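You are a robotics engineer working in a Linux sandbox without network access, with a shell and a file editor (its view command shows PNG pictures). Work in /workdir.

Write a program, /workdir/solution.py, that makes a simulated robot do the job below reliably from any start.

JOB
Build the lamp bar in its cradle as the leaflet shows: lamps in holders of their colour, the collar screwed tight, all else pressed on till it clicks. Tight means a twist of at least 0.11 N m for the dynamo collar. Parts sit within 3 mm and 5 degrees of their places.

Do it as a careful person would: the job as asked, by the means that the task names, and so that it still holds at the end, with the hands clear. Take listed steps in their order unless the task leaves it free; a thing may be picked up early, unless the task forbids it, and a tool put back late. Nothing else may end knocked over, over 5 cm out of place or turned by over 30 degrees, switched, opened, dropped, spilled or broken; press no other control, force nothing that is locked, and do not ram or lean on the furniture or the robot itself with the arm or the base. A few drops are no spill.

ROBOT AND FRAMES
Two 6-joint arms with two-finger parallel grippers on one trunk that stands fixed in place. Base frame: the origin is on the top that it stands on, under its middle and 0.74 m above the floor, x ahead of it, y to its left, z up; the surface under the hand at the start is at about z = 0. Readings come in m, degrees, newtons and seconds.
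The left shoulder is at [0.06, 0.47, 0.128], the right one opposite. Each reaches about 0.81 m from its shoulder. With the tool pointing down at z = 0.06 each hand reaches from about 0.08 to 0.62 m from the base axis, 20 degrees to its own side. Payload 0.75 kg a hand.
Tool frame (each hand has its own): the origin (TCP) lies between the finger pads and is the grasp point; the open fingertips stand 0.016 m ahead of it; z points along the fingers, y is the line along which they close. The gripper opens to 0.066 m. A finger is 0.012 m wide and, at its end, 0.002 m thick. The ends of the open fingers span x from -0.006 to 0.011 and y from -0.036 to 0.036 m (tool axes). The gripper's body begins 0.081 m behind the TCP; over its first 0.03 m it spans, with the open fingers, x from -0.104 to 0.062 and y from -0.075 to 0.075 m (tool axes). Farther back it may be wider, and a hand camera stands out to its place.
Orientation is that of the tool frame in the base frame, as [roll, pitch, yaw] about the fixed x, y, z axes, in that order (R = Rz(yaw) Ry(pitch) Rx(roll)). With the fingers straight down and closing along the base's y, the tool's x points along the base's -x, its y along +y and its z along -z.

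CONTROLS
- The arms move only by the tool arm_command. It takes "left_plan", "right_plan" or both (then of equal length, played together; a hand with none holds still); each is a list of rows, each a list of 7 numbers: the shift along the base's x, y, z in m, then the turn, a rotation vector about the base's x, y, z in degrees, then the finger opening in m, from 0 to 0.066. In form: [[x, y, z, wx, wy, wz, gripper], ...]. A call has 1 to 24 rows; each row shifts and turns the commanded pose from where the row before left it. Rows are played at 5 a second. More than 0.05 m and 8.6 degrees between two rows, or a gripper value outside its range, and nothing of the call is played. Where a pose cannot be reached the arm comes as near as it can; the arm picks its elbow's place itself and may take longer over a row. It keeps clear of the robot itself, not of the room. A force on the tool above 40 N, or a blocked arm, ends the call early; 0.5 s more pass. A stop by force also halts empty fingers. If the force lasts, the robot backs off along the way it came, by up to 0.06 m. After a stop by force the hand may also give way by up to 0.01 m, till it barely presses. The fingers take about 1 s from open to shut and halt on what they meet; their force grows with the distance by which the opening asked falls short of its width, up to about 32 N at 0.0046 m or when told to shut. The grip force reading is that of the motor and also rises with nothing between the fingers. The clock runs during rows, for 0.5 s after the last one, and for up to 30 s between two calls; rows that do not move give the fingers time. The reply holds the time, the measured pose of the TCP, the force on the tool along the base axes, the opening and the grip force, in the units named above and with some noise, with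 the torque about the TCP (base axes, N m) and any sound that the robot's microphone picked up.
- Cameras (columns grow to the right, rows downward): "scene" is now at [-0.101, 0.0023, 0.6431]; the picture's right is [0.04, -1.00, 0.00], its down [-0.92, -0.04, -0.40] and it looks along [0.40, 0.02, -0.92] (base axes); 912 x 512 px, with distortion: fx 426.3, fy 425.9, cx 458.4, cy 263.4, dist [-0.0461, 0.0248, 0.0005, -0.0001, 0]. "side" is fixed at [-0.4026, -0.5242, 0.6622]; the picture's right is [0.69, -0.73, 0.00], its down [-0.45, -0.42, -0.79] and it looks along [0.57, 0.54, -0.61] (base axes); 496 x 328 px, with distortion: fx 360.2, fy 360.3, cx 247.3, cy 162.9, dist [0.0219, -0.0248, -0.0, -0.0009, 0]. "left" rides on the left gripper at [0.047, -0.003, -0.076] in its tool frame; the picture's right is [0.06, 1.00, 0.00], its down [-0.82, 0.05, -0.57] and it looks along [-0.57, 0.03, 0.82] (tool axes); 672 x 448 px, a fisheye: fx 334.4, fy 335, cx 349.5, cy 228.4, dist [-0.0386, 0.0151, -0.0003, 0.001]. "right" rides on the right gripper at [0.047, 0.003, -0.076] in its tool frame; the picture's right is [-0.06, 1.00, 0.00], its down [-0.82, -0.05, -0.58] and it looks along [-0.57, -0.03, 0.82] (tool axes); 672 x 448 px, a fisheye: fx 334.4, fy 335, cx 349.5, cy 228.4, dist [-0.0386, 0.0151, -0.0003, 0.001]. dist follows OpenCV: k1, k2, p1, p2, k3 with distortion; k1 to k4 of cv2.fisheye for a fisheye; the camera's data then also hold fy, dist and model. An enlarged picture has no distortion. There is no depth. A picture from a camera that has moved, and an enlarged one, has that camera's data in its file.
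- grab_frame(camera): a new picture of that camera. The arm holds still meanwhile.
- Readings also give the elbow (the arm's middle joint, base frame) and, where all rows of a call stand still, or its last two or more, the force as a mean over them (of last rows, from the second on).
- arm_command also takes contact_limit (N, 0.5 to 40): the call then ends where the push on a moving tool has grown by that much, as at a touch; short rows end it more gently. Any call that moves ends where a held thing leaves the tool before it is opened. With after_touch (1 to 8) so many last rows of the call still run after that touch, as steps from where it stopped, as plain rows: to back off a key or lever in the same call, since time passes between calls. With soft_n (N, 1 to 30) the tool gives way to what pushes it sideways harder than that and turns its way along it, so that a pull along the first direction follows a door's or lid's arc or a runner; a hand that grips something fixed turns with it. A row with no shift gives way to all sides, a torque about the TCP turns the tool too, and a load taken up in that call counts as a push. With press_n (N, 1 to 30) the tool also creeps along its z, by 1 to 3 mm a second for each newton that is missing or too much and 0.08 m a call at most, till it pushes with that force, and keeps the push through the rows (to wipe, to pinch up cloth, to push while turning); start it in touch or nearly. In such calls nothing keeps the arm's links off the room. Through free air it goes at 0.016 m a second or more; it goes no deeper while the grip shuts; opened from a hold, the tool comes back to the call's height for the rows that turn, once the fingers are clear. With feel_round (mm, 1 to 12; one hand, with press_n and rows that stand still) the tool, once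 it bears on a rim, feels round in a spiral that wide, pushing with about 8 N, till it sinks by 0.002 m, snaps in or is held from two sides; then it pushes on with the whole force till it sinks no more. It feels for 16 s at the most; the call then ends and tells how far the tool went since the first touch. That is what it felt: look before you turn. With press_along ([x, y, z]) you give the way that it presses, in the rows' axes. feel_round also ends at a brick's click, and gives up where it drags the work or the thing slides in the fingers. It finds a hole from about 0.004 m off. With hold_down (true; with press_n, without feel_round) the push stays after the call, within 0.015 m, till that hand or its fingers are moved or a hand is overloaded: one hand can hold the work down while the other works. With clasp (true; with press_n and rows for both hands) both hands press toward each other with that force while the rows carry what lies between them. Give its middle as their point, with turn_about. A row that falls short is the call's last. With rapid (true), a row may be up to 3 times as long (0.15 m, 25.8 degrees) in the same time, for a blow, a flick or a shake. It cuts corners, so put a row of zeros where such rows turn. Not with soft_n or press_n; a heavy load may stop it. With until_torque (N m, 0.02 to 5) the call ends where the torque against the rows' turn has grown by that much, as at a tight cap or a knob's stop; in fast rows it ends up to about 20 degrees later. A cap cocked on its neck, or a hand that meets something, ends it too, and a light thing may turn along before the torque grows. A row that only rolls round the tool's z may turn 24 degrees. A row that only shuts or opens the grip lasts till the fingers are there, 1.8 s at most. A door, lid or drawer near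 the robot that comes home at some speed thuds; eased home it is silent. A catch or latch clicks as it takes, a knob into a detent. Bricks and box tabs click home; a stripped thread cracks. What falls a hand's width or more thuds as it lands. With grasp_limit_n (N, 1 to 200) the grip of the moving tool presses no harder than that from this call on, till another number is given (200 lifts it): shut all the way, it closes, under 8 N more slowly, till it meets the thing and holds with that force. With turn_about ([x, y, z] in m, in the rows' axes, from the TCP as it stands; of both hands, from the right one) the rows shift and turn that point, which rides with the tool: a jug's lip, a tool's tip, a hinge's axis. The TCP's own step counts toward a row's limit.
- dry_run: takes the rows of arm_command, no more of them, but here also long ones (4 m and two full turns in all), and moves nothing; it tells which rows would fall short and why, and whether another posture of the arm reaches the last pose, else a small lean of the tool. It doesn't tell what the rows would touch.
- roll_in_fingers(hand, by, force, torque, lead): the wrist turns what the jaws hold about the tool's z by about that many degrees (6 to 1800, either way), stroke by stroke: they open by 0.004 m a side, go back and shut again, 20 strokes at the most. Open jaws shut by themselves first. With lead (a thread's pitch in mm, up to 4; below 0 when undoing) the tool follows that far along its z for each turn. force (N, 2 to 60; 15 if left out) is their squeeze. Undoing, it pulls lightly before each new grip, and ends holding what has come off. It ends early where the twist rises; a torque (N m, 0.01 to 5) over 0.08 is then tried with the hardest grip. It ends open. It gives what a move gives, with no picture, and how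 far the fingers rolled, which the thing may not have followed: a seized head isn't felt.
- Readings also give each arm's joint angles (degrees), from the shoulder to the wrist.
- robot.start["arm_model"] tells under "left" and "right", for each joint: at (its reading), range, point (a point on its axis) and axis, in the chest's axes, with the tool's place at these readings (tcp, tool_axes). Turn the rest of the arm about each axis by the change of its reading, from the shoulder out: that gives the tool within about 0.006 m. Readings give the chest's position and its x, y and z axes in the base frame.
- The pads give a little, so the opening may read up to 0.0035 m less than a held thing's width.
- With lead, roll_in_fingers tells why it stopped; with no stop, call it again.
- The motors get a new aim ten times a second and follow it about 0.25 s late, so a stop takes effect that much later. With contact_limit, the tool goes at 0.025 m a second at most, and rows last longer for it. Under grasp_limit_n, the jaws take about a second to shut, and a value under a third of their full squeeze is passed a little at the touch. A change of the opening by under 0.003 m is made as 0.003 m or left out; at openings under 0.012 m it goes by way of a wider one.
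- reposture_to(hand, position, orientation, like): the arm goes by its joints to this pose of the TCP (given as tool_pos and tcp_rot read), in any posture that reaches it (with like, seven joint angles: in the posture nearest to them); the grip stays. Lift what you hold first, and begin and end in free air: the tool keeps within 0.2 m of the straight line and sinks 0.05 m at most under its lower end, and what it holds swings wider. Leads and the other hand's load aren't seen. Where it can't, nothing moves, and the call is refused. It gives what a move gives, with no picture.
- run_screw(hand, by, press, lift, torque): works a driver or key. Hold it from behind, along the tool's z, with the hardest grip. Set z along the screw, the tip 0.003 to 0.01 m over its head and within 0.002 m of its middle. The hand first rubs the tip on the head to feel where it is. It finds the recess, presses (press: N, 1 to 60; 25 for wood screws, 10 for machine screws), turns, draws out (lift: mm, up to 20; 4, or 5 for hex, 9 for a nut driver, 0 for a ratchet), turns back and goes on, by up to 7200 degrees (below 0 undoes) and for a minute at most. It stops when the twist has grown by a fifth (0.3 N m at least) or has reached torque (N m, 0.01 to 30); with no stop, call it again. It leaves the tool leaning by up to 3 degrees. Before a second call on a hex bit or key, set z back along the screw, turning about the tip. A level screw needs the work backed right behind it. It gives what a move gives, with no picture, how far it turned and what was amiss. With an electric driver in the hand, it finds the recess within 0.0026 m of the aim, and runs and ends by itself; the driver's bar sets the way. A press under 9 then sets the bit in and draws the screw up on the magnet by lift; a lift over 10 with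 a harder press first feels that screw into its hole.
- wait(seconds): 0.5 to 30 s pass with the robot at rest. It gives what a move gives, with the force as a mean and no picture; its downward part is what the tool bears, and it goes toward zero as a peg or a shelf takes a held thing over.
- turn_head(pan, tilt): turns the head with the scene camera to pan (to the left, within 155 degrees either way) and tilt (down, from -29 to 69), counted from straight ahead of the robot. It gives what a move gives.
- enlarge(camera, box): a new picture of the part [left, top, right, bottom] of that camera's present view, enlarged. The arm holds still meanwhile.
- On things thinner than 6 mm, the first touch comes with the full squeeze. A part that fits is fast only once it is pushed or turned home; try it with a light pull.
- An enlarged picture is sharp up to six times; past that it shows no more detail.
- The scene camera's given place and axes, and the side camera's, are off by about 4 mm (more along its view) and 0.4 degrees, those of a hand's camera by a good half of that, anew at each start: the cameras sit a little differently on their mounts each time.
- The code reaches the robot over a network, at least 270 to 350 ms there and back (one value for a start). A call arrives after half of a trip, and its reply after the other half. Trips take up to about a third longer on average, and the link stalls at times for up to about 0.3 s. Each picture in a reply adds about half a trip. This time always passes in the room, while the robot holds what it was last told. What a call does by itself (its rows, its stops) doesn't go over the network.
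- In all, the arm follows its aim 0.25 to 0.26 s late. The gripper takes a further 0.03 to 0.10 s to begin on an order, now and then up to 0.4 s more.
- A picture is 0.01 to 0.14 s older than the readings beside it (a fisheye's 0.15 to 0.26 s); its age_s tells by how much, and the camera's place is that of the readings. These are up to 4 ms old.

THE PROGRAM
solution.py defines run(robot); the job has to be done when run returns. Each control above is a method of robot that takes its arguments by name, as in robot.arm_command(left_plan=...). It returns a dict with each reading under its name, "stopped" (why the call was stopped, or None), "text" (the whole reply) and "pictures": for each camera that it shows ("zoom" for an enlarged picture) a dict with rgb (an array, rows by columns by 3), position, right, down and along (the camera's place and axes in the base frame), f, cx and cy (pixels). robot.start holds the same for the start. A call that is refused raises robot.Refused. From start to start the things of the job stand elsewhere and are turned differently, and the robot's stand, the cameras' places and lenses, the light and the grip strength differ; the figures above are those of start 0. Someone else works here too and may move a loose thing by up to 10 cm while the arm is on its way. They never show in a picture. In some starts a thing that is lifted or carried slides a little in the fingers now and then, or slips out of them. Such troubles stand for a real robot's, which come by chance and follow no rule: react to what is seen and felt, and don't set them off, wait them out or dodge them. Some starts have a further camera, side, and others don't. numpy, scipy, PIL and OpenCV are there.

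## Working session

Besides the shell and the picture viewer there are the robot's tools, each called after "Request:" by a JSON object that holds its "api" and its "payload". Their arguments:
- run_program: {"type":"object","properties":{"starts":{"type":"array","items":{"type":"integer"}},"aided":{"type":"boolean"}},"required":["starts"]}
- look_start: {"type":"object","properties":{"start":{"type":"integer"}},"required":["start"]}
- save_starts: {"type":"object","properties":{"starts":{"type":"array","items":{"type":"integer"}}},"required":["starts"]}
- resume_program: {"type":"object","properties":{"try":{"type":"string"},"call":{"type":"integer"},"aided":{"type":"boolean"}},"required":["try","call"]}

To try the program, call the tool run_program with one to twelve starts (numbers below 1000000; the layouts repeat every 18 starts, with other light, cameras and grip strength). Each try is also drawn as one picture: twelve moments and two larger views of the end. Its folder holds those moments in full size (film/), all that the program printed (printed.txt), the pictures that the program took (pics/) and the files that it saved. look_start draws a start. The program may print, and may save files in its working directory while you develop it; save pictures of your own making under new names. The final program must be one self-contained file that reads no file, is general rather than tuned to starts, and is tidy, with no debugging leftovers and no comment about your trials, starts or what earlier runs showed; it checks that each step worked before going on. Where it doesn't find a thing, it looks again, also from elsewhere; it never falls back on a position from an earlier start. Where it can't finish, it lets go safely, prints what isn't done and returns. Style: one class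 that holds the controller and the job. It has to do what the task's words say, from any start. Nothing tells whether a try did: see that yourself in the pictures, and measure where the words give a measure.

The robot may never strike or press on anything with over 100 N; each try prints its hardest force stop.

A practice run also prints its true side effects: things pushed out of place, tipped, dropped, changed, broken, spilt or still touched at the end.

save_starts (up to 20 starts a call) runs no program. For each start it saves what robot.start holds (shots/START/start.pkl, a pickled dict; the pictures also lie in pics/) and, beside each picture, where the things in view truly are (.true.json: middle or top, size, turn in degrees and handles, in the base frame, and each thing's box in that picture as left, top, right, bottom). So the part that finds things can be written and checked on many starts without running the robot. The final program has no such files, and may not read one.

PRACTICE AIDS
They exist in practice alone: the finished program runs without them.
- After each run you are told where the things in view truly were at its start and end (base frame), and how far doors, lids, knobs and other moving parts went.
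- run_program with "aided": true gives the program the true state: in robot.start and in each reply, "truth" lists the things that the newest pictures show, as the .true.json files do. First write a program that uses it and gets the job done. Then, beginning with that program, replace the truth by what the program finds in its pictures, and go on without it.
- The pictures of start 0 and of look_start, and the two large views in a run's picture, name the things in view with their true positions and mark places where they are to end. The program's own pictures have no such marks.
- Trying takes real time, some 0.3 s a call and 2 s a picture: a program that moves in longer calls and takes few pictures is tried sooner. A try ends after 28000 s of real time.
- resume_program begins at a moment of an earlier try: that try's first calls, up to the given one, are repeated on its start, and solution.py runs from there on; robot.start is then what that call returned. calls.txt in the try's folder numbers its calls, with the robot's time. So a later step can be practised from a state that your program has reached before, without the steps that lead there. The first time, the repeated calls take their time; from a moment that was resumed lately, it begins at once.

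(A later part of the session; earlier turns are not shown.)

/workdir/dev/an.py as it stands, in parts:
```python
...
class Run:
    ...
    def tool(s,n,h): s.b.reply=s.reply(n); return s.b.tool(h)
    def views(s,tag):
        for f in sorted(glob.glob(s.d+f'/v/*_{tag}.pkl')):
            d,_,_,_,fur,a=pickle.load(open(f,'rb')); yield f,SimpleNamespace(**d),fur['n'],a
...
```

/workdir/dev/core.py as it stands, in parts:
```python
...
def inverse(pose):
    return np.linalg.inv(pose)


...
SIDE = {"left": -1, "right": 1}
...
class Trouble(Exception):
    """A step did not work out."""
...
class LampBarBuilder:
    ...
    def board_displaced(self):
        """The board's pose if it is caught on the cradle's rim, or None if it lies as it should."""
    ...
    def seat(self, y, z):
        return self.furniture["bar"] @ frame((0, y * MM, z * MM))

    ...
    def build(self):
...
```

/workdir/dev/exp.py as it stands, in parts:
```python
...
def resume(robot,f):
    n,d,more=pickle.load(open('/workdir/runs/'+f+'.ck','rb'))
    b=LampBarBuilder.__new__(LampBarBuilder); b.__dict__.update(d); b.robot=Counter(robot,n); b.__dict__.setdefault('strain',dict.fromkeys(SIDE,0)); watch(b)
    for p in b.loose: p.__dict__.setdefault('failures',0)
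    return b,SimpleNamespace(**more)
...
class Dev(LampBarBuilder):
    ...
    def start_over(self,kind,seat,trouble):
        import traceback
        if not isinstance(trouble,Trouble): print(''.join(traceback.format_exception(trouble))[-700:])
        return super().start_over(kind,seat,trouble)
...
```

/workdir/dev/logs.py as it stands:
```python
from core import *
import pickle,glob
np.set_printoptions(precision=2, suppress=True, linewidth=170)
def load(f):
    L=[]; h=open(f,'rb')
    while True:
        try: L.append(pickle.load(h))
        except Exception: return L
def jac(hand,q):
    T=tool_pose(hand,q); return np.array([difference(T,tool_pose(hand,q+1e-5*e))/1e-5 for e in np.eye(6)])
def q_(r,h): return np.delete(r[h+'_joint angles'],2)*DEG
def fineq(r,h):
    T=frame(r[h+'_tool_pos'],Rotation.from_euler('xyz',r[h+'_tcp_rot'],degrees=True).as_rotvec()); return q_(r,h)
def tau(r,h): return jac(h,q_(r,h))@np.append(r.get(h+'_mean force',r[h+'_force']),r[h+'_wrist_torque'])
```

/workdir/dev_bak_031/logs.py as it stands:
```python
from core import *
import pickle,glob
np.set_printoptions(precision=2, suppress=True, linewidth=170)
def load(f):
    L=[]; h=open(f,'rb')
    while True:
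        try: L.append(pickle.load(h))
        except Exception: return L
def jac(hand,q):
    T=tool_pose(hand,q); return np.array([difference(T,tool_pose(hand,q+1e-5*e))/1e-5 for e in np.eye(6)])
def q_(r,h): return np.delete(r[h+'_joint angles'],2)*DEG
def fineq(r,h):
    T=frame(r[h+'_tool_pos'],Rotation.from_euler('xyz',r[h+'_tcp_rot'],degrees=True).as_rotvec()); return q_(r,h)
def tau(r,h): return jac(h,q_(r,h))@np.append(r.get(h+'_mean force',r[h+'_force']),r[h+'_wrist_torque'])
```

```bash
cd /workdir/dev; cat p5_seeing.py
```

```text
    # ------------------------------------------------------------ looking

    def camera_error(self, camera):
        """What turns a camera's pose as it is read into its true one."""
        if camera == "scene":
            return self.scene_error
        read = self.read_pose(camera) @ self.mount[camera]
        return self.tool(camera) @ self.mount[camera] @ nudge(self.errors[camera][12:]) @ inverse(read)

    def camera_now(self, camera):
        """The camera's wide view as it stands now, without a new picture."""
        wide = self.wide[camera]
        if camera in SIDE:
            wide.read = self.read_pose(camera) @ self.mount[camera]
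        wide.pose = self.camera_error(camera) @ wide.read
        return wide

    def look(self, camera, target=None, width=0.2, held=False):
        """A new picture; with a target, which may be held, an enlarged one of about that width around it."""
        if target is None:
            view = make_view(self.call("grab_frame", camera=camera)["pictures"][camera])
            self.wide[camera] = view
        else:
            wide = self.camera_now(camera)
            size = np.array(wide.rgb.shape[1::-1])
            share = np.clip(width / norm(target - wide.pose[:3, 3]) * wide.focal[0] / size[0], 1 / 6, 0.9)
            corner = np.clip(pixels(wide, target) - share * size / 2, 0, size * (1 - share))
            box = [int(value) for value in (*corner, *(corner + share * size))]
            view = make_view(self.call("enlarge", camera=camera, box=box)["pictures"]["zoom"])
        view.camera, view.pose = camera, self.camera_error(camera) @ view.read
        distance = view.pose[2, 3] / max(-view.pose[2, 2], 0.5) if target is None else norm(target - view.pose[:3, 3])
        self.mask_robot(view, distance if held else np.inf)
        if camera not in self.table_hue:
            self.table_hue[camera] = self.learn_table_hue(view)
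        view.grain = view.focal[0] / distance * MM
        view.slack = 2 * MM * (view.pose[:3, 2] if target is None else unit(target - view.pose[:3, 3]))
        view.maps = colour_maps(view, self.table_hue[camera], view.grain)
        view.soft = cv2.GaussianBlur(view.smooth, (0, 0), 0.3 * view.grain)
        if view.grain > 5:
            view.blur = view.grain / 5
            view.smooth = cv2.GaussianBlur(view.smooth, (0, 0), 0.6 * view.blur)
        return view

    def mask_robot(self, view, within):
        """Marks what the robot hides; of the hands, only what is within a distance from the camera."""
        for hand in SIDE:
            tool, margin = self.tool(hand), 0.012 if view.camera == hand else 0.002
            for piece in hand_pieces(self.reply[hand + "_gripper_width"])[5 if view.camera == hand else 0:]:
                points = carry(tool, piece_points(piece, 5 * MM))
                cover(view.free, view, points[norm(points - view.pose[:3, 3]) < within], margin * view.focal[0])
            if view.camera != hand:
                elbow, wrist, _ = arm_links(hand, self.joints(hand) + self.errors[hand][:6])
                ball = 0.035 * np.vstack([circle(8), EZ, -EZ])
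                for start, end in (SHOULDER[hand], elbow), (elbow, wrist):
                    cover(view.free, view, np.vstack([start + ball, end + ball]))
        for thing, pose in self.robot_body():
            hide(view.free, view, thing, pose)

    @staticmethod
    def robot_body():
        return [(TRUNK, np.eye(4))] + [(ARM_FOOT, frame(SHOULDER[hand] * [1, 1, 0])) for hand in SIDE]

    def learn_table_hue(self, view):
        spots = pixels(view, floor_grid(0.01)[15:-15, 20:-20])
        tones = lookup(log_colours(cv2.blur(view.rgb, (3, 3))), spots)[lookup(view.free, spots) > 0.99]
        hue = self.table_hue.get("scene", np.median(tones[:, :2], 0))
        for reach in 0.14, 0.1, 0.08, 0.08:
            hue = np.median(np.vstack([hue, tones[norm(tones[:, :2] - hue) < reach, :2]]), 0)
        return hue

    # ------------------------------------------------------------ the workplace

    def find_bar(self, view):
        """The bar's pose, roughly, from the row of its coloured holders."""
        grid = floor_grid(2 * MM) + HOLDER_Z * MM * EZ
        spots = pixels(view, grid)
        plan = {name: cv2.blur(lookup(view.maps[name] * view.free, spots), (5, 5))
                for name in ("red", "green", "yellow", "pale")}
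        options = []
        for heading in np.arange(-45, 46) * DEG:
            score = sum(np.roll(plan[colour], np.int32(np.round([y * np.sin(heading) / 2, -y * np.cos(heading) / 2])),
                                (0, 1)) for y, colour in HOLDERS + [(0, "pale")])
            score = cv2.blur(score, (3, 3))
            options.append((score.max(), heading, *grid.reshape(-1, 3)[score.argmax(), :2]))
        score, heading, x, y = max(options)
        if score < 3:
            raise Trouble("the bar is not to be seen")
        return frame((x, y, 0), heading * EZ)

    def find_racks(self, view):
        """The racks' poses, roughly, from the dark wood beside the cradle."""
        grid = floor_grid(4 * MM) + 6 * MM * EZ
        wood = view.maps["wood"] * view.free
        cover(wood, view, carry(self.furniture["bar"], FURNITURE["bar"].hull), 2)
        patch = np.stack(np.meshgrid(*[np.arange(-40, 41) * 4 * MM] * 2, [3 * MM], indexing="ij"), -1)[:, :, 0]
        for name in "lamp rack", "plug rack":
            plan, options = lookup(wood, pixels(view, grid)), []
            for heading in np.arange(-90, 90, 3) * DEG:
                gap = FURNITURE[name].solids[0].gap(carry(turned(EZ, -heading), patch))
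                score = cv2.filter2D(plan, -1, np.float32((gap < 0) - 0.5 * (gap > 0) * (gap < 0.012)))
                options.append((score.max(), heading, *grid.reshape(-1, 3)[score.argmax(), :2]))
            _, heading, x, y = max(options)
            self.furniture[name] = frame((x, y, 0), heading * EZ)
            cover(wood, view, carry(self.furniture[name], FURNITURE[name].hull), 1)

    def find_leaflet(self, view):
        """The leaflet's pose from where its foot ends the table's hue."""
        def poses(steps):
            return self.furniture["bar"] @ frame(0.25 * EX) @ flat_steps(steps) @ LEAFLET_LEAN

        def merit(steps):
            shows = [lookup(view.maps["table"], pixels(view, carry(poses(steps), points))).mean(-1)
                     for points in (border * [1, 1 + 2 * reach, 1] - reach * 0.42 * EZ for reach in (0.01, 0.03))]
            hidden = lookup(view.maps["table"], pixels(view, carry(poses(steps), border * [1, 0.98, 1] + 0.004 * EZ)))
            return np.mean(shows, 0) - hidden.mean(-1)

        border = np.vstack([np.linspace(-0.21 * EY, 0.21 * EY, 30)]
                           + [np.linspace(0 * EZ, 0.1 * EZ, 12) + side * 0.21 * EY for side in (1, -1)])
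        self.leaflet = poses(best_guess(merit, (0.02, 0.02, 4 * DEG), first=3000)[0])

    def fit_furniture(self, views, with_camera):
        """Lays the outlines of the racks, and with the camera's own error also the bar's, on the pictures."""
        names = list(FURNITURE)

        def sightings(numbers):
            error = moved(self.wide["scene"].pose, numbers[:6]) @ inverse(self.wide["scene"].pose)
            return [(view, inverse(error @ view.pose) @ self.furniture[name] @ flat_steps(steps), FURNITURE[name])
                    for view in views for name, steps in zip(names, numbers[6:].reshape(-1, 3))]

        spread = np.array([4 * MM, 4 * MM, 7 * MM] + [0.4 * DEG] * 3 + [10 * MM, 10 * MM, 3 * DEG] * 3)
        spread[:9] *= 1 if with_camera else 1e-4
        numbers = fit_edges(sightings, spread, (12, 9, 6, 4, 3, 2))[0]
        for name, steps in zip(names, numbers[6:].reshape(-1, 3)):
            self.furniture[name] = self.furniture[name] @ flat_steps(steps)
        error = moved(self.wide["scene"].pose, numbers[:6]) @ inverse(self.wide["scene"].pose)
        self.scene_error = error @ self.scene_error
        for view in views + [self.wide["scene"]]:
            view.pose = self.scene_error @ view.read

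    def map_workplace(self):
        """Finds the racks and the leaflet; at first also the bar, and calibrates the head's camera on them."""
        view, first = self.look("scene"), not self.furniture
        if first:
            self.furniture["bar"] = self.find_bar(view)
        self.find_racks(view)
        self.fit_furniture([self.look("scene", (self.furniture["bar"] @ [x, y, 0, 1])[:3], 0.36)
                            for x in (0.0, 0.13) for y in (0.16, -0.12)], with_camera=first)
        self.find_leaflet(view)

    # ------------------------------------------------------------ calibrating the arms

    def locate_camera(self, hand):
        """Measures a hand camera's true pose on the furniture, and with it learns the arm's errors anew."""
        view, joints = self.look(hand), self.joints(hand)
        for part in self.loose:
            hide(view.free, view, PARTS[part.kind], part.pose, 2)
        doubt = np.array([6 * MM] * 3 + [2.5 * DEG] * 3) / (1 + len(self.fixes[hand])) ** 0.7
        bar = self.furniture["bar"]
        rough = best_guess(lambda steps: likeness(view, SOCKETS, view.pose @ inverse(view.pose @ nudge(steps)) @ bar),
                           doubt, first=2000)[0]

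        def sightings(steps):
            return [(view, inverse(view.pose @ nudge(steps)) @ pose, FURNITURE[name])
                    for name, pose in self.furniture.items()]

        steps, information, share = fit_edges(sightings, 3 * doubt, (8, 6, 4, 3, 2, 2), rough)
        self.trace("camera", steps / ([MM] * 3 + [DEG] * 3), share)
        if share < 0.3:
            return
        scatter = np.linalg.inv(information) + np.diag([0.25 * MM] * 3 + [0.06 * DEG] * 3) ** 2
        slack = inverse(tool_pose(hand, joints)) @ self.read_pose(hand)
        self.fixes[hand].append((joints, slack, view.pose @ nudge(steps), np.linalg.cholesky(np.linalg.inv(scatter)).T))
        self.learn_errors(hand)

    def learn_errors(self, hand):
        joints, slack, seen, weights = map(np.array, zip(*self.fixes[hand]))

        def misses(scaled):
            errors = scaled * self.ARM_SPREAD
            camera = self.true_pose(hand, joints, errors) @ slack @ self.mount[hand] @ nudge(errors[12:])
            return np.append(weights @ difference(np.eye(4), inverse(seen) @ camera)[..., None], scaled)

        fit = least_squares(misses, self.errors[hand] / self.ARM_SPREAD, loss="soft_l1", f_scale=2.5)
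        self.errors[hand] = fit.x * self.ARM_SPREAD

    def calibrate_arm(self, hand):
        """Looks at the furniture from postures that differ in every joint."""
        side = -SIDE[hand]
        for x, y, z, heading, lean, roll in CALIBRATION_POSES:
            place = (self.furniture["bar"] @ [x, side * y, z, 1])[:3]
            tool = leaning(place, bearing(SHOULDER[hand] - place) + side * heading * DEG, lean * DEG, side * roll * DEG)
            joints = self.postures(hand, tool)[0]
            if joint_room(joints) > 2 * DEG and self.clearance(hand, joints[None], 0.066, self.surroundings()) > 0.02:
                with suppress(Trouble):
                    self.travel(hand, joints)
                    self.locate_camera(hand)
        self.park(hand)
        if len(self.fixes[hand]) < 4:
            raise Trouble(f"the {hand} arm could not be calibrated")

    # ------------------------------------------------------------ finding the parts

    def fixtures(self):
        return [(FURNITURE[name], pose) for name, pose in self.furniture.items()]

    def come_to_rest(self, thing, pose, eye):
        """Slides a pose along the line of sight till the thing rests on the table or the furniture."""
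        sight = unit(eye - middle_of(thing, pose))
        poses = shifted(pose, np.outer(np.arange(-0.02, 0.045, 0.5 * MM), sight))
        points = carry(poses, thing.cloud)
        clear = (self.gaps(points, self.fixtures()).min(1) > -1.2 * MM) & (points[..., 2].min(1) > -0.25 * MM)
        return poses[np.argmax(clear)] if clear.any() else pose

    def may_lean(self, thing, pose):
        """Whether a thing lies so near to an edge of the furniture that it may be propped up on it."""
        feet = (carry(pose, thing.cloud) * [1, 1, 0])[::3, None] + 4 * MM * circle(6)
        heights = np.arange(3, 30, 3) * MM
        solid = self.gaps(feet.reshape(-1, 1, 3) + heights[:, None] * EZ, self.fixtures()) < 0
        return bool(np.ptp(solid.sum(1)) > 0)

    def rest_doubts(self, kind, pose, shift, turn):
        """The ways in which a resting part's pose may be off."""
        axis, leans = pose[:3, 2], self.may_lean(PARTS[kind], pose)
        if abs(axis[2]) > 0.7:
            turns = [turn * axis] * (kind in FITTING_TURNS) + [7 * DEG * EX, 7 * DEG * EY] * leans
        else:
            roll = 45 * DEG * (kind == "dynamo") + 18 * DEG * (kind == "blinker" and leans)
            turns = [turn * EZ, (9 if leans else 0.3) * DEG * unit(np.cross(EZ, axis)), roll * axis]
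        return doubts(np.diag([shift, shift, shift * (0.8 if leans else 0.4)]), [way for way in turns if way.any()])

    def refit(self, view, kind, pose, shift, tries):
        """A resting part's pose, near a given one, as a view shows it, and its merit."""
        for _ in range(1 + self.may_lean(PARTS[kind], pose)):
            pose, merit = locate([view], PARTS[kind], pose, self.rest_doubts(kind, pose, shift, 8 * DEG), tries)
        return pose, merit

    def match(self, view, spot, kind):
        """The resting pose in which a kind of part best explains what shows near a spot, and its merit."""
        thing, eye = PARTS[kind], view.pose[:3, 3]
        options = []
        for tilt, roll, odds in RESTS[kind]:
            rest = turned(EY, tilt * DEG) @ turned(EZ, roll * DEG) @ frame(-thing.middle)
            height = -carry(rest, thing.hull)[:, 2].min()
            place = spot + (eye - spot) * (height - spot[2]) / (eye[2] - spot[2])
            for heading in np.arange(4 if 45 < tilt < 135 else 1) * 90 * DEG:
                def poses(steps):
                    return frame(place) @ flat_steps(steps + [0, 0, heading]) @ rest

                steps, merit = best_guess(lambda steps: likeness(view, thing, poses(steps)),
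                                          (5 * MM, 5 * MM, 30 * DEG), first=150, rounds=3)
                options.append((merit + odds, odds, poses(steps)))
        options.sort(key=lambda option: -option[0])
        results = []
        for merit, odds, pose in options[:4]:
            if merit > options[0][0] - 0.2:
                pose, merit = self.refit(view, kind, self.come_to_rest(thing, pose, eye), 1.5 * MM, 300)
                results.append((merit + odds, self.come_to_rest(thing, pose, eye)))
        return max(results, key=lambda result: result[0])

    def unexplained(self, view):
        """For each colour, where it shows on the table though nothing known is there."""
        open_ = np.zeros_like(view.free)
        cover(open_, view, carry(self.furniture["bar"], np.linspace(TABLE, np.roll(TABLE, 1, 0), 20).reshape(-1, 3) * 0.96),
              value=1)
        open_ *= view.free
        cover(open_, view, carry(self.leaflet, LEAFLET.hull), 2 * view.grain)
        known = [(SOCKETS, self.furniture["bar"])] + [(PARTS[part.kind], part.pose) for part in self.loose + self.fitted]
        for thing, pose in known:
            hide(open_, view, thing, pose, 2.5 * view.grain)
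        off_board = np.ones_like(open_)
        cover(off_board, view, carry(self.furniture["bar"], BOARD.rims[:, :3]), 3 * view.grain)
        shown = {**view.maps, "grey": view.maps["grey"] * np.maximum(off_board, view.maps["white"] > 0.8)}
        return {colour: np.uint8(shown[colour] * open_ > 0.5) for colour in KINDS_BY_COLOUR}

    def survey(self, camera="scene", least=1.05):
        """Brings the list of loose parts up to date: drops those that are gone and identifies new ones."""
        view = self.look(camera)
        self.loose = [part for part in self.loose if not self.is_gone(view, part)]
        closeups, tried = [], np.ones(view.free.shape, np.uint8)
        for _ in range(32):
            masks = self.unexplained(view)
            wanted = [colour for colour, kinds in KINDS_BY_COLOUR.items() if any(map(self.still_needed, kinds))]
            depths = {colour: cv2.distanceTransform(masks[colour] * tried, cv2.DIST_L2, 3) for colour in wanted}
            colour = max(depths, key=lambda name: depths[name].max(), default=None)
            if not colour or depths[colour].max() < max(3.5 * view.grain, 1.5):
                break
            row, column = np.unravel_index(depths[colour].argmax(), tried.shape)
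            labels = cv2.connectedComponents(masks[colour])[1]
            blob = np.argwhere(labels == labels[row, column])[:, ::-1]
            near = blob[norm(blob - [column, row]) < 18 * view.grain]
            options = [(0, None, None, None)]
            for kind in filter(self.still_needed, KINDS_BY_COLOUR[colour]):
                if kind != "propeller" or np.ptp(blob, axis=0).max() > 70 * view.grain:
                    spot = on_level(view, (blob if kind == "propeller" else near).mean(0), 0.012)
                    closeup = self.closeup(camera, closeups, spot, 0.085 if kind == "propeller" else 0.04)
                    options.append((*self.match(closeup, spot, kind), kind, closeup))
            merit, pose, kind, closeup = max(options, key=lambda option: option[0])
            cv2.circle(tried, (int(column), int(row)), int(6 * view.grain), 0, -1)
            if kind:
                self.trace("found", closeup, kind, pose, pose, merit, pose[:3, 3] / MM)
            if merit > least:
                self.loose.append(Part(kind, pose, merit, likeness(view, PARTS[kind], pose)))
            else:
                tried[tuple((blob if np.ptp(blob, axis=0).max() > 170 * view.grain else near).T[::-1])] = 0
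        for kind in KIT:
            ranked = sorted(self.loose_parts(kind), key=lambda part: part.failures * 0.2 - part.merit)
            self.loose = [part for part in self.loose if part not in ranked[self.still_needed(kind):]]

    def look_in_seat(self, kind, seat):
        """The pose and merit of the part that best explains what stands in a seat, at whatever height."""
        view = self.look("scene", seat[:3, 3] + 0.025 * EZ)
        ways = doubts([0.6 * MM * EX, 0.6 * MM * EY, 3 * MM * EZ], [3 * DEG * EX, 3 * DEG * EY])
        pose, merit = max((locate([view], PARTS[kind], shifted(seat, height * MM * EZ), ways)
                           for height in np.arange(1, STAGES[kind][-1], 5)), key=lambda found: found[1])
        self.trace("inseat", view, kind, pose, seat, merit)
        return pose, merit

    def built_up(self, parts):
        """The board with parts on it as one thing, in the bar's frame."""
        return shape(BOARD, *FITTINGS, *[placed(solid, (inverse(self.furniture["bar"]) @ part.pose)[:3, 3])
                                         for part in parts for solid in PARTS[part.kind].solids])

    def board_displaced(self):
        """The board's pose if it is caught on the cradle's rim, or None if it lies as it should."""
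        bar, thing = self.furniture["bar"], self.built_up(self.fitted)
        views = [self.look("scene", self.seat(y, 30)[:3, 3], 0.26) for y in (100, -100)]
        for view in views:
            view.slack = np.zeros(3)
            if self.held:
                hide(view.free, view, PARTS[self.held.kind], self.held_pose(), 3 * view.grain)
        ways = doubts([0.4 * MM * EX, 0.6 * MM * EY], [DEG * bar[:3, 1], 0.1 * DEG * EZ])
        shares = [lay_on_edges(views, thing, bar @ pose, ways, (4, 3, 2, 2))[1] for pose in BOARD_POSES]
        self.trace("board", np.array(shares) * 100)
        return bar @ BOARD_POSES[np.argmax(shares)] if max(shares) > 1.15 * shares[0] + 0.02 else None

    def loose_parts(self, kind):
        return [part for part in self.loose if part.kind == kind]

    def still_needed(self, kind):
        return KIT[kind] - sum(part.kind == kind for part in self.fitted)

    def closeup(self, camera, closeups, spot, radius):
        """An enlarged picture that takes in a spot; one of those given, if it does."""
        for view in closeups[-3:]:
            if lookup(np.ones_like(view.free), pixels(view, spot + radius * circle(8))).min() > 0.99:
                return view
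        closeups[:] = closeups[-2:] + [self.look(camera, spot, max(0.26 if camera == "scene" else 0, 3.8 * radius))]
        return closeups[-1]

    @staticmethod
    def is_gone(view, part):
        thing = PARTS[part.kind]
        in_view = lookup(view.free, pixels(view, carry(part.pose, thing.cloud))).mean() > 0.8
        return in_view and likeness(view, thing, part.pose) < part.shows - 0.2

    def search(self, kind):
        """Looks for a kind of part: again from the head, and then with the hands from all over the table."""
        for hand in SIDE:
            self.park(hand)
        self.survey()
        for (x, y), hand in product([(0.2, 0.1), (0.3, 0.33), (0.08, 0.2), (0.4, 0.1), (0.45, 0.4), (-0.03, 0.17)], SIDE):
            if self.loose_parts(kind):
                return
            place = np.array([x, -SIDE[hand] * y, 0.2])
            with suppress(Trouble):
                tool = leaning(place, bearing(SHOULDER[hand] - place), -12 * DEG, 0)
                self.travel(hand, self.posture(hand, tool, self.PARKED))
                self.survey(hand, 1.0)
            self.park(hand)
        if not self.loose_parts(kind):
            self.survey(least=0.8)
        if not self.loose_parts(kind):
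            raise Trouble(f"no {kind} is to be found")
```

```bash
cd /workdir/dev; cat p6_plan.py; cat exp.py; cat build.sh ed.py sol_whole.py
```

```text
    # ------------------------------------------------------------ planning

    @staticmethod
    def pinch_width(kind, grasp):
        if abs(grasp[2, 1]) > 0.7:
            return np.ptp(PARTS[kind].hull[:, 2])
        return (13.5 if kind == "blinker" and abs(grasp[0, 1]) > 0.7 else PINCH[kind][2]) * MM

    @staticmethod
    def approaches(kind, pose, to_fit):
        """How a hand may be turned to a part, in the part's frame, as (cost, heading, lean, roll)."""
        up = pose[2, :3]
        if abs(up[2]) < 0.7:
            headings = bearing(up) + np.array([0, -15, 15] + [-30, 30] * (not to_fit)) * DEG
            leans = [40, 45, 52, 60, 75, 90, 105, 120, 135]
        else:
            headings, leans = np.arange(12) * 30 * DEG, [0, 25, 45] if up[2] > 0 else [180, 155, 135]
        sides = np.unique(np.round(headings / (90 * DEG)) % 4) * 90 * DEG if kind == "blinker" else headings
        ways = [(0, heading, lean * DEG, 0) for heading, lean in product(sides, leans)
                if not to_fit or lean <= (0 if kind == "collar" else 60)]
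        if abs(up[2]) < 0.7 and not to_fit and kind != "dynamo":
            ways += [(1.5, heading, 90 * DEG, 90 * DEG) for heading in headings]
        return ways

    @staticmethod
    def blade_cost(tools):
        """What it costs that the fingertips, open or shut, come near the propeller's blades or brush them."""
        tips = carry(tools, np.array(list(product(np.linspace(-4, 9, 6), (-18, -14, -10, 10, 14, 18), [16]))) * MM)
        room, raised = (np.min([blade.gap(tips + lift * EZ) for blade in BLADES], (0, 2)) for lift in (0, 1.5 * MM))
        return np.where(raised > 0, 2 * (1 - ramp(room, 0, 2 * MM)), np.inf)

    def grasps(self, kind, pose, things, to_fit):
        """Ways to pinch a part where it rests, across or end to end, as (cost, the tool's pose in its frame)."""
        low, high, _ = np.array(PINCH[kind]) * MM
        ends, axis = PARTS[kind].hull[:, 2], np.outer(np.arange(low + MM / 2, high, MM), EZ)
        found = []
        for own, heading, lean, endwise in self.approaches(kind, pose, to_fit):
            heights = [(ends.min() + ends.max()) / 2] if endwise else np.arange(low + MM, high + 6 * MM, MM)
            heights, depths = np.meshgrid(heights, np.arange(0, 0.021, MM))
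            grasps = (frame(np.outer(heights, EZ)) @ leaning((0, 0, 0), heading, lean, endwise)
                      @ frame(np.outer(depths - FINGERTIP, EZ)))
            width = self.pinch_width(kind, grasps[0])
            for roll in 0, np.pi:
                tools = grasps @ turned(EZ, roll) @ frame(-PAD_MIDDLE * EX)
                x, _, z = np.moveaxis(carry(inverse(tools), axis) - PAD_MIDDLE * EX, -1, 0)
                pad = ramp(np.minimum(FINGERTIP - z, 5 * MM + 0.32 * (FINGERTIP - z) - abs(x)), 0, 2.5 * MM).sum(1)
                tips = carry(tools, np.array(list(product((-4, 9), (-1, 1), [1]))) * [MM, width / 2, FINGERTIP])
                room = self.gaps(carry(pose, tips), things).min(1)
                foot = tips[..., 2].min(1) - low if to_fit else np.ones(len(tips))
                cost = (4 / (pad + 0.1) + 0.3 * (1 - ramp(room, 0, 2.5 * MM)) + 20 * abs(depths.ravel() - 0.007)
                        + 0.4 * (1 - ramp(foot, 0, 4 * MM)))
                if kind == "propeller":
                    cost += self.blade_cost(tools)
                cost[(room < MM) | (foot < 1.5 * MM) | (pad < 2)] = np.inf
                if np.isfinite(cost).any():
                    found.append((own + cost.min() + 2 * abs((pose @ tools[0])[2, 1]), tools[cost.argmin()]))
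        return found

    def reach(self, hand, tools, openings, things, margin=0.3 * MM, press=False):
        """For tool poses that are come at from above: the cost (inf if not possible) and posture of each."""
        postures = self.postures(hand, tools)
        hover = self.postures(hand, above(tools, HOVER))
        room = np.minimum(joint_room(postures), joint_room(hover))
        postures = np.nan_to_num(postures)
        cost = (2 * (1 - ramp(room, 2 * DEG, 15 * DEG)) + 0.6 * (1 - ramp(abs(postures[..., 4]), 5 * DEG, 25 * DEG))
                + 0.15 * norm(postures[..., [3, 5]]) + 1.5 * (1 - ramp(postures[..., 2], 25 * DEG, 70 * DEG)))
        if press:
            cost += 60 * norm(joint_loads(hand, postures, np.zeros(3), -EZ) / STIFFNESS)
        cost[(room < 3 * DEG) | (abs(np.nan_to_num(hover) - postures).max(-1) > 40 * DEG)] = np.inf
        postures, cost = postures[np.arange(len(cost)), cost.argmin(1)], cost.min(1)
        fine = np.isfinite(cost)
        if fine.any():
            spare = np.min([self.clearance(hand, postures[fine], opening, things) for opening in openings], 0)
            raised = self.clearance(hand, self.postures_near(hand, above(tools[fine], 4 * MM), postures[fine]),
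                                    max(openings), things)
            cost[fine] += np.where(spare > margin, 2 * (1 - ramp(raised, 0, 4.5 * MM)), np.inf)
        return cost, postures

    def postures_near(self, hand, tools, like):
        options = self.postures(hand, tools)
        return options[np.arange(len(like)), np.nan_to_num(norm(options - like[:, None]), nan=99).argmin(1)]

    def picks(self, kind, pose, things, to_fit):
        """Ways to pick a part up, the best first."""
        found, by_width = [], {}
        for own, grasp in self.grasps(kind, pose, things, to_fit):
            by_width.setdefault(self.pinch_width(kind, grasp), []).append((own, grasp))
        for hand, (width, grasps) in product(SIDE, by_width.items()):
            for extra, penalty in (0.016, 0), (0.009, 0.4), (0.005, 1.2):
                if not grasps:
                    break
                tools = pose @ np.array([grasp for _, grasp in grasps])
                costs, postures = self.reach(hand, tools, (width, width + extra), things)
                found += [SimpleNamespace(cost=cost + own + penalty + self.restlessness * self.chance.random(),
                                          hand=hand, grasp=grasp, posture=posture, opening=width + extra, rest=None)
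                          for cost, posture, (own, grasp) in zip(costs, postures, grasps) if np.isfinite(cost)]
                grasps = [grasp for grasp, cost in zip(grasps, costs) if cost > 1]
        return sorted(found, key=lambda pick: pick.cost)

    def fits(self, kind, hand, grasp, seat, things, margin=1.3 * MM):
        """Ways to bring a part so held to its seat, best in the head's view: costs, its poses there, postures."""
        turns = np.array(FITTING_TURNS.get(kind, range(0, 360, 15))) * DEG
        poses, width = seat @ turned(EZ, turns), self.pinch_width(kind, grasp)
        costs, postures = self.reach(hand, poses @ grasp, (width + 0.009,), things, margin, press=True)
        spots, eye = carry(seat, PARTS[kind].spots[0][::8, :3]), self.wide["scene"].pose[:3, 3]
        rays = spots[:, None] + unit(eye - spots)[:, None] * np.geomspace(0.003, 0.25, 24)[:, None]
        for k in np.flatnonzero(np.isfinite(costs)):
            hidden = inside_hand(carry(inverse(poses[k] @ grasp), rays), width).any(1).mean()
            costs[k] += 1.5 * ramp(hidden, 0.4, 0.85) * (kind != "collar")
        return costs, poses, postures

    def plan_direct(self, kind, pose, seat, things):
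        """The best pick from which a part can go straight to its seat, or None."""
        best = None
        for pick in self.picks(kind, pose, things, to_fit=True):
            if best and pick.cost > best.cost - 0.2:
                break
            camera_on_top = pick.grasp[2, 0] > 0.1
            pick.cost += self.fits(kind, pick.hand, pick.grasp, seat, things)[0].min() + 0.3 * camera_on_top
            if np.isfinite(pick.cost) and (best is None or pick.cost < best.cost):
                best = pick
        return best

    def free_spots(self, hand, things):
        """A few places on the table, with room around them, where a hand works well."""
        grid = floor_grid(0.02).reshape(-1, 3)
        inside = carry(inverse(self.furniture["bar"]), grid)
        grid = grid[(abs(inside[:, 1]) < 0.36) & (inside[:, 0] > -0.2) & (inside[:, 0] < 0.17)]
        grid = grid[norm(grid - self.furniture["bar"][:3, 3]) > PARTS["propeller"].radius + 0.03]
        room = np.min([thing.gap(carry(inverse(pose), grid + 5 * MM * EZ)) for thing, pose in things], 0)
        cost = (abs(norm(grid[:, :2] - SHOULDER[hand][:2]) - 0.38) + 0.5 * norm(grid - self.furniture["bar"][:3, 3])
                - 4 * np.minimum(room, 0.065))
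        spots = []
        for spot in grid[room > 0.03][np.argsort(cost[room > 0.03])]:
            if len(spots) < 4 and all(norm(spot - other) > 0.07 for other in spots):
                spots.append(spot)
        return spots

    @staticmethod
    def rests(kind, grasp, spot, tilt, hand):
        """Poses in which a part so held may be put down at a spot; a lying one has its top toward a shoulder."""
        thing = PARTS[kind]
        rolled = turned(EY, tilt) @ turned(EZ, np.arange(0, 360, 90 if kind == "blinker" else 5) * DEG)
        heights = (rolled @ grasp)[:, 2]
        upright = rolled[np.argmin(3 * abs(heights[:, 1]) + heights[:, 2]) if tilt else 0] @ frame(-thing.middle)
        headings = bearing(SHOULDER[hand] - spot) + np.array([0, -30, 30] if tilt else range(0, 360, 45)) * DEG
        return shifted(turned(EZ, headings) @ upright, spot - carry(upright, thing.hull)[:, 2].min() * EZ)

    def put_downs(self, kind, pick, spots, tilt, things):
        """The pick, once for each pose in which it can put its part down at one of the spots."""
        rests = [(rest, (k, hand, turn)) for k, spot in enumerate(spots) for hand in SIDE
                 if 0.25 < norm(spot - SHOULDER[hand]) < 0.6
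                 for turn, rest in enumerate(self.rests(kind, pick.grasp, spot, tilt, hand))]
        if not rests:
            return []
        tools = shifted(np.array([rest for rest, _ in rests]), 2 * MM * EZ) @ pick.grasp
        costs, postures = self.reach(pick.hand, tools, (self.pinch_width(kind, pick.grasp) + 0.01,), things)
        return [SimpleNamespace(**{**vars(pick), "cost": pick.cost + cost, "rest": rest, "rest_posture": posture,
                                   "where": where if tilt else where[0]})
                for (rest, where), cost, posture in zip(rests, costs, postures)
                if np.isfinite(cost) and self.gaps(carry(rest, PARTS[kind].cloud) + 2 * MM * EZ, things).min() > 0]

    def yet_to_come(self, kind):
        """The parts, as (shape, pose), that are not fitted now but may be by the time that one of a kind is."""
        last = max(k for k, step in enumerate(STEPS) if any(other == kind for other, _, _ in step))
        return [(PARTS[other], self.seat(y, z)) for step in STEPS[:last + (KIT[kind] > 1)] for other, y, z in step]

    def plan_move(self, kind, pose, seat, things, limit=np.inf):
        """The best pick, with a pose to put the part down in from which it is easy to fit; or None."""
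        picks = self.picks(kind, pose, things, to_fit=False)
        spots = [spot for hand in SIDE for spot in self.free_spots(hand, things)]
        for tilt in [0, 90 * DEG] if kind in STANDING else [90 * DEG]:
            options = [option for hand in SIDE for pick in [pick for pick in picks if pick.hand == hand][:8]
                       for option in self.put_downs(kind, pick, spots, tilt, things)]
            options.sort(key=lambda option: option.cost)
            best, tried = None, set()
            for option in options:
                if option.where not in tried and option.cost + 1 < (best.cost if best else limit):
                    tried.add(option.where)
                    onward = self.plan_direct(kind, option.rest, seat, things)
                    option.cost += 0.5 + (onward.cost if onward else 20 + norm(option.rest[:3, 3] - seat[:3, 3]))
                    if option.cost < (best.cost if best else limit):
                        best = option
            if best:
                return best
        return None

    def choose(self, kind, seat):
        """The part to handle next for a seat, and how: straight to the seat, or to a better place first.

        Where nothing can be taken clear of everything, the fingers may nudge what is next to it.
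        """
        parts = sorted(self.loose_parts(kind), key=lambda part: part.failures + norm(part.pose[:3, 3] - seat[:3, 3]))
        for nudging in 0, 2 * MM, 4 * MM, 8 * MM:
            best, chosen = np.inf, None
            for direct, part in product([True, False], parts):
                if best < part.failures + (1.3 if direct else 2.6):
                    continue
                things = [(shrunk(thing, nudging), pose) for thing, pose in self.surroundings(without=part)]
                pick = (self.plan_direct(kind, part.pose, seat, things) if direct
                        else self.plan_move(kind, part.pose, seat, things, best - part.failures))
                if pick and pick.cost + part.failures < best:
                    best, chosen = pick.cost + part.failures, (part, pick)
            if chosen:
                return chosen
        raise Trouble(f"no way to take a {kind}")

    def seat(self, y, z):
        return self.furniture["bar"] @ frame((0, y * MM, z * MM))

import sys,time,pickle,os
from core import *
np.set_printoptions(precision=2, suppress=True, linewidth=170)
KEYS='errors fixes scene_error table_hue furniture leaflet loose fitted held aim opening mount'.split()
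def dump(b,f):
    pickle.dump({k:getattr(b,k) for k in KEYS},open(f,'wb'))
def restore(b,f):
    for k,v in pickle.load(open(f,'rb')).items(): setattr(b,k,v)
def begin(robot,f=None):
    b=LampBarBuilder(robot)
    for h in SIDE: b.follow(h,[b.PARKED])
    b.call('turn_head',pan=0,tilt=63)
    if f:
        aim=b.aim; restore(b,f); b.aim=aim; b.look('scene')
    return b
def say(b,h,tag=''):
    r=b.reply; T=b.tool(h)
    print(tag,'t',r['clock'],'p',T[:3,3]*1000,'F',r[h+'_force'],'w',r[h+'_gripper_width'],r['stopped'],flush=True)
def extra(r): return ' | '.join(l for l in r['text'].split('\n') if not l.startswith(('left_','right_','chest','head','clock')))
class Counter:
    """Counts the calls, so that a checkpoint knows its call number."""
    def __init__(s,robot,n=0): s.r=robot; s.n=n; s.start=robot.start; s.Refused=robot.Refused; s.log=open('log.pkl','wb'); s.note=lambda:None
    def __getattr__(s,k):
        f=getattr(s.r,k)
        def g(**a):
            s.n+=1; r=f(**a)
            pickle.dump((s.n,k,a,{x:y for x,y in r.items() if x not in('pictures','text')},extra(r),s.note()),s.log); s.log.flush()
            return r
        return g
def slim(v):
    if hasattr(v,'maps'): v.maps=None
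def checkpoint(b,name,**more):
    d={k:v for k,v in b.__dict__.items() if k not in('robot','prepare')}
    d['wide']={k:SimpleNamespace(**{a:x for a,x in vars(v).items() if a not in('maps','soft','smooth')}) for k,v in d['wide'].items()}
    pickle.dump((b.robot.n,d,more),open(name+'.ck','wb')); print('CHECKPOINT',name,b.robot.n,flush=True)
def watch(b): b.robot.note=lambda:({h:b.aim[h].copy() for h in SIDE},{h:np.array(b.strain[h]) for h in SIDE},b.held and b.held.kind)
def resume(robot,f):
    n,d,more=pickle.load(open('/workdir/runs/'+f+'.ck','rb'))
    b=LampBarBuilder.__new__(LampBarBuilder); b.__dict__.update(d); b.robot=Counter(robot,n); b.__dict__.setdefault('strain',dict.fromkeys(SIDE,0)); watch(b)
    for p in b.loose: p.__dict__.setdefault('failures',0)
    return b,SimpleNamespace(**more)
def near(b,kind,xy): return min((p for p in b.loose if p.kind==kind),key=lambda p:norm(p.pose[:2,3]*1000-xy))
def draw(v,thing,pose,im=None,col=(255,0,255),r=12):
    im=v.rgb.copy() if im is None else im
    P,_,_=outline(thing,(inverse(pose)@v.pose)[:3,3])
    for u in pixels(v,carry(pose,P)): cv2.circle(im,tuple(int(a*16) for a in np.clip(u,-9,2000)),r,col,-1,cv2.LINE_AA,4)
    return im
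SHOTS=[]
def shot(im,f='m.png',n=3,w=520):
    SHOTS.append(cv2.resize(im,(w,w*2//3),interpolation=cv2.INTER_AREA)); H,W=SHOTS[0].shape[:2]
    o=np.zeros((H*((len(SHOTS)+n-1)//n),W*n,3),np.uint8)
    for k,i in enumerate(SHOTS): o[k//n*H:k//n*H+H,k%n*W:k%n*W+W]=i
    cv2.imwrite(f,o[...,::-1])
def six(a,b):
    d=difference(a,b); return np.append(d[:3]*1000,d[3:]/DEG)
def keep(v,name,**more):
    pickle.dump((SimpleNamespace(**{k:x for k,x in v.__dict__.items() if k not in('maps','smooth')}),more),open(name+'.view','wb'))
def stash(self,tag,v,*a):
    d={k:x for k,x in v.__dict__.items() if k not in('maps','smooth','soft','rgb','free')}; os.makedirs('v',exist_ok=True)
    pickle.dump((d,cv2.imencode('.png',v.rgb)[1],cv2.imencode('.png',np.uint8(v.free))[1],self.table_hue[v.camera],dict(self.furniture,n=self.robot.n),[x for x in a if not hasattr(x,'solids')]),open(f'v/{len(TILES):03d}_{tag}.pkl','wb'))
def unstash(f):
    d,rgb,free,hue,fur,a=pickle.load(open(f,'rb')); v=SimpleNamespace(**d); v.rgb=cv2.imdecode(rgb,-1); v.free=np.float32(cv2.imdecode(free,-1))
    v.smooth=cv2.GaussianBlur(v.rgb.astype(np.float32),(0,0),0.8); v.maps=colour_maps(v,hue,v.grain); v.soft=cv2.GaussianBlur(v.smooth,(0,0),0.3*v.grain)
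    if v.grain>5: v.smooth=cv2.GaussianBlur(v.smooth,(0,0),0.6*v.blur)
    b=LampBarBuilder.__new__(LampBarBuilder); b.n=fur.pop('n',0); b.furniture=fur; return b,v,a
def trace(self,tag,*a):
    if a and hasattr(a[0],'rgb'): stash(self,tag,*a)
    if tag=='seat':
        v,th,pose,seat=a[:4]; im=draw(v,th,pose,r=8); u=pixels(v,seat[:3,3]); im=cv2.getRectSubPix(im,(260,260),tuple(map(float,np.clip(u,130,np.array(v.rgb.shape[1::-1])-130))))
        tile(im,f'{len(TILES)} {tag}'); print(f'  #{len(TILES)-1}',tag,*[np.round(x,2) for x in a[4:]],flush=True)
    elif a and hasattr(a[0],'rgb'):
        v,k,pose,prior=a[:4]; th=PARTS[k]; im=draw(v,th,pose,r=int(10+v.grain)); u=pixels(v,(pose@[*th.middle,1])[:3])
        r=int(v.grain*1000*min(1.5*norm(th.hull-th.middle).max(),0.06))+5; im=cv2.getRectSubPix(im,(2*r,2*r),tuple(map(float,np.clip(u,0,v.rgb.shape[1::-1]))))
        tile(im,f'{len(TILES)} {tag}')
        if tag!='hold2': print(f'  #{len(TILES)-1}',tag,v.camera,k,six(prior@frame(th.middle),pose@frame(th.middle)).round(1),*[np.round(x,2) for x in a[4:]],flush=True)
    else: print(' ',round(self.reply['clock']),tag,*[np.round(x,3 if np.ndim(x)==0 else 1) if isinstance(x,(float,np.ndarray,list)) else x for x in a],flush=True)
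TILES=[]
def tile(im,txt='',n=6,w=260):
    im=cv2.resize(im,(w,w),interpolation=cv2.INTER_AREA); cv2.putText(im,txt,(2,14),0,0.5,(255,255,0)); TILES.append(im)
    k0=(len(TILES)-1)//36*36; T=TILES[k0:]; o=np.zeros((w*((len(T)+n-1)//n),w*n,3),np.uint8)
    for k,i in enumerate(T): o[k//n*w:k//n*w+w,k%n*w:k%n*w+w]=i
    cv2.imwrite(f't{k0//36}.png',o[...,::-1])
LampBarBuilder.trace=trace
def push(b,place,Fs):
    for F in Fs:
        z=(b.tool(b.held.hand)@b.held.in_hand)[2,3]-place[2,3]
        if b.bear(shifted(place,max(z-3*MM,0)*EZ),F): return True
def peek(b,cam,p,w=0.1):
    v=b.look(cam,p,w); H,W=v.rgb.shape[:2]; tile(v.rgb[:,(W-H)//2:(W+H)//2],cam); return v

class Dev(LampBarBuilder):
    def install(self,kind,seat):
        if getattr(self,'skip',0): self.skip-=1; return
        checkpoint(self,'s%02d'%len(self.fitted)); print('  cpu %.0f'%time.process_time()); return super().install(kind,seat)
    def start_over(self,kind,seat,trouble):
        import traceback
        if not isinstance(trouble,Trouble): print(''.join(traceback.format_exception(trouble))[-700:])
        return super().start_over(kind,seat,trouble)
def whole(robot):
    import io,contextlib
    f=open('trace.txt','w',buffering=1)
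    try:
        with contextlib.redirect_stdout(f):
            if robot.start['clock']>0:
                b,m=resume(robot,open('/workdir/dev/from.txt').read().strip()); b.__class__=Dev; b.prepare=lambda:None
                b.skip=len(b.fitted); b.build()
            else:
                b=Dev(Counter(robot)); watch(b); b.build()
    finally:
        f.close(); L=open('trace.txt').read().split('\n')
        print('\n'.join(l for l in L if l and not l.startswith((' ','CHECK')))[-900:]); print('tries',sum(' try ' in l for l in L),'picks',sum(' == ' in l for l in L))
cd /workdir/dev; cat p[0-9]_*.py > core.py
def sub(f,a,b,n=1):
    s=open(f).read(); assert s.count(a)>=1,(f,a); open(f,'w').write(s.replace(a,b) if n==0 else s.replace(a,b,n))
def cut(f,a,b,new):
    s=open(f).read(); i=s.index(a); j=s.index(b,i); open(f,'w').write(s[:i]+new+s[j:])
import sys
sys.path.insert(0, '/workdir/dev')
from exp import *


def run(robot):
    whole(robot)
```

```bash
cd /workdir/runs/032_start0; sed -n '/CHECKPOINT s15/,$p' trace.txt | grep -v -E "^  [0-9]+ (bear|lower|camera)" | cut -c1-170 | head -50; sed -n 640,665p calls.txt | cut -c1-120; cat /workdir/dev/an.py | head -40
```

```text
CHECKPOINT s15 629
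  cpu 209
  1433 == propeller [  65.8 -298.4    0.1] right 1.801 lean 0 cam top 16  False
  #119 sight right propeller [ 0.1  0.3 -0.1  0.   0.  -2.7] 1.56
  1445 down [-0.4 -0.  -0.9] [-1.3 -0.2  2.9]
  1448 shut 16.6 [-0.7 -0.5 -1.1]
  1449 bring 0.489 [76.8 34.8 63.4  2.9 80.5 47.6]
  #120 seat [-0.49 -0.67 -0.86  0.16  0.51  0.17] 0.42
  #121 seat [-0.07  0.5  -0.   -0.   -0.   -0.09] 0.33
  #122 hold right propeller [ 0.5  0.9  2.8 -0.   0.7  0. ] [ 0.07 -0.13  0.  ]
  1452 try 0 0 [ 0.9  0.4 -0. ]
  1466 bring 0.455 [77.1 34.5 64.4  2.2 79.5 48. ]
  #124 seat [ 1.29 -1.08 -0.48 -0.09  0.42  0.12] 0.27
  #125 seat [ 1.76 -0.29 -0.06  0.    0.    0.07] 0.19
  #126 hold right propeller [ 0.   0.1  0.4 -2.   3.6 -0.5] [ 0.18 -0.31  0.  ]
  1468 try 0 0 [ 0.9  0.4 -0. ]
  1502 bring 0.322 [78.4 32.2 68.5 -1.1 75.1 49.6]
  #128 seat [ 0.43 -0.72  0.64  0.17 -0.02  0.7 ] 0.2
  #129 seat [ 1.8  -0.72 -0.13  0.    0.    0.01] 0.18
  #130 hold right propeller [ 0.7  0.7 -2.5 -6.8 14.7 -4.4] [ 0.12 -0.2   0.  ]
  1503 bring 0.415 [ 68.7  30.4  73.8  24.4  71.1 -91.4]
  #132 seat [ 0.82 -1.45  0.19  0.66 -0.18 -0.12] 0.14
  #133 seat [ 1.8  -0.54  0.03  0.    0.   -0.  ] 0.21
  #134 hold right propeller [ 0.1 -1.4  0.5 -1.1 -2.1 -0.2] [0.2  0.43 0.02]
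  1514 try 1.8 0 [-0.9  0.5 -0. ]
  1549 bring 0.426 [ 67.8  30.7  74.   27.   71.  -93.4]
  #136 seat [ 0.2  -1.85  0.59  0.77 -0.18 -0.45] 0.13
  #137 seat [ 1.82 -0.21  0.01  0.    0.    0.01] 0.19
  #138 hold right propeller [-1.7  0.7  2.1  5.3 11.8  1.3] [0.15 0.32 0.02]
  1550 bring 0.538 [ 73.   30.7  71.6  12.8  71.8 -82.9]
  #140 seat [ 0.13 -0.27 -0.65 -0.49  0.33 -0.48] 0.14
  #141 seat [ 1.78 -0.07  0.04  0.    0.   -0.  ] 0.19
  #142 hold right propeller [-3.9  2.5 -4.5  2.5  5.8  1. ] [0.31 0.64 0.04]
  1558 bring 0.351 [ 75.3  30.7  70.    6.   73.8 -78. ]
  #144 seat [-1.07 -2.16  0.19 -0.01 -0.05 -0.46] 0.2
  #145 seat [ 1.75  0.03  0.11  0.    0.   -0.01] 0.21
  #146 hold right propeller [ 1.9 -1.3  2.6 -0.5 -2.9  0.2] [-0.02 -0.03 -0.  ]
  1565 try -1.8 0 [-0.8  0.6 -0. ]
  1590 seated [ 2.8 -0.2  0.1  0.3 -1.1 -1.4] [-0.8  0.6 -0. ]
CHECKPOINT s16 732
  cpu 240
  1595 == cap [241.9  -3.5   9.1] right 4.46 lean 90 cam top 16 endwise [  55.7 -172.5    9. ]
  #148 sight right cap [ 3.3  0.1  0.2 -0.   0.   3. ] 0.76
cap: the cap is not where it was
  #149 inseat scene cap [-0.4 -1.9 -1.8 -0.1 -1.8 -0. ] 0.62
Stopping: no cap is to be found
Not done: cap
640 1452.9 s enlarge
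641 1453.5 s enlarge
642 1454.2 s grab_frame
643 1459.2 s arm_command
644 1460.3 s arm_command
645 1461.5 s arm_command
646 1463.0 s arm_command
647 1464.0 s arm_command
648 1465.0 s arm_command
649 1466.5 s arm_command
650 1467.9 s arm_command
651 1468.2 s enlarge
652 1468.8 s enlarge
653 1469.4 s grab_frame
654 1474.6 s arm_command
655 1476.0 s arm_command
656 1477.1 s arm_command
657 1478.3 s arm_command
658 1479.6 s arm_command
659 1480.7 s arm_command
660 1482.2 s arm_command
661 1483.5 s arm_command
662 1484.6 s arm_command
663 1485.9 s arm_command
664 1487.3 s arm_command
665 1488.9 s arm_command
from exp import *
from logs import load
import glob
NAMES={'lens':'lamp lens','collar':'dynamo collar','blinker':'blinker block'}
MID={'dynamo':26.75,'collar':21.5,'blinker':8.6,'lens':17,'propeller':8}
def centre(kind,pose): return (pose@[0,0,MID.get(kind,4)*MM,1])[:3]
class Run:
    def __init__(s,d):
        s.d='/workdir/runs/'+d; s.L={e[0]:e for e in load(s.d+'/log.pkl')}
        ck=sorted(glob.glob(s.d+'/s*.ck')); s.state=pickle.load(open(ck[-1],'rb'))[1]; s.bar=s.state['furniture']['bar']
        s.b=LampBarBuilder.__new__(LampBarBuilder); s.b.__dict__.update(s.state)
        seen=[t['centre'] for e in s.L.values() for t in e[3].get('truth',[]) if t['name']=='dynamo' and t['tilt']<2 and abs(t['centre'][2]-.06)<.0006]
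        s.tb=frame(np.mean(seen,0)*[1,1,0]) if seen else s.bar
        s.g=s.bar@inverse(s.tb)
    def truth(s,n,kind,near):
        T=[t for t in s.L[n][3]['truth'] if t['name']==NAMES.get(kind,kind)]
        if not T: return None,None
        P=carry(s.g,np.array([t['centre'] for t in T])); i=norm(P-near).argmin()
        return (P[i],T[i]) if norm(P[i]-near)<0.03 else (None,None)
    def reply(s,n):
        while 'left_tool_pos' not in s.L[n][3]: n-=1
        return s.L[n][3]
    def tool(s,n,h): s.b.reply=s.reply(n); return s.b.tool(h)
    def views(s,tag):
        for f in sorted(glob.glob(s.d+f'/v/*_{tag}.pkl')):
            d,_,_,_,fur,a=pickle.load(open(f,'rb')); yield f,SimpleNamespace(**d),fur['n'],a
if __name__=='__main__':
  for d in sys.argv[2:]:
    R=Run(d); print(d,'bar',six(R.tb,R.bar))
    for f,v,n,a in R.views(sys.argv[1]):
        k,pose,prior=a[:3]; p,t=R.truth(n,k,centre(k,pose))
        if p is None or k=='propeller': continue
        A=v.pose[:3,:3]; s=unit(p-v.pose[:3,3]); y=R.tool(n,v.camera)[:3,1] if v.camera in SIDE else EY; A=np.array([s,y,np.cross(s,y)])
        print(f[-13:-4].split('/')[-1],v.camera[0],f'{k:11s}','err(sight,y,x)',(A@(centre(k,pose)-p)*1000).round(1),'prior',(A@(centre(k,prior)-p)*1000).round(1),'tilt %.0f %d'%(np.arccos(pose[2,2])/DEG,t['tilt']),'view %d'%(np.arccos(-s@pose[:3,2])/DEG),np.round(a[3],2))
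```

```bash
cd /workdir; cat > solution.py <<'EOF'
import sys
sys.path.insert(0, '/workdir/dev')
from exp import *
from an import Run
import contextlib
def run(robot):
    R=Run('032_start0')
    f=open('trace.txt','w',buffering=1)
    with contextlib.redirect_stdout(f):
        b,m=resume(robot,'032_start0/s15'); b.__class__=Dev; b.prepare=lambda:None; b.robot.n=650
        _,v,n,a=[x for x in R.views('hold') if '122_' in x[0]][0]
        b.reply=robot.start
        b.loose=[p for p in b.loose if p.kind!='propeller']
        b.held=SimpleNamespace(hand='right',kind='propeller',in_hand=inverse(R.tool(n,'right'))@a[1],width=0.0166)
        b.opening={'left':b.opening['left'],'right':0}
        for h in SIDE: b.aim[h]=R.L[650][5][0][h]
        b.restlessness=0
        print(b.board_displaced())
        b.start_over('propeller',b.seat(0,68.5),Trouble('test'))
        b.skip=len(b.fitted); b.build()
EOF
cd dev; sh build.sh; OMP_NUM_THREADS=1 python -c "
from an import *
R=Run('032_start0'); print(R.L[650][1], R.L[650][5]); print([x[0] for x in R.views('hold') if '122_' in x[0]])"
```

```text
arm_command ({'left': array([ 0.09, -0.28,  1.66, -0.01,  1.57,  0.  ]), 'right': array([1.35, 0.58, 1.  , 0.04, 1.51, 0.84])}, {'left': array(0), 'right': array(0)}, 'propeller')
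['/workdir/runs/032_start0/v/122_hold.pkl']
```

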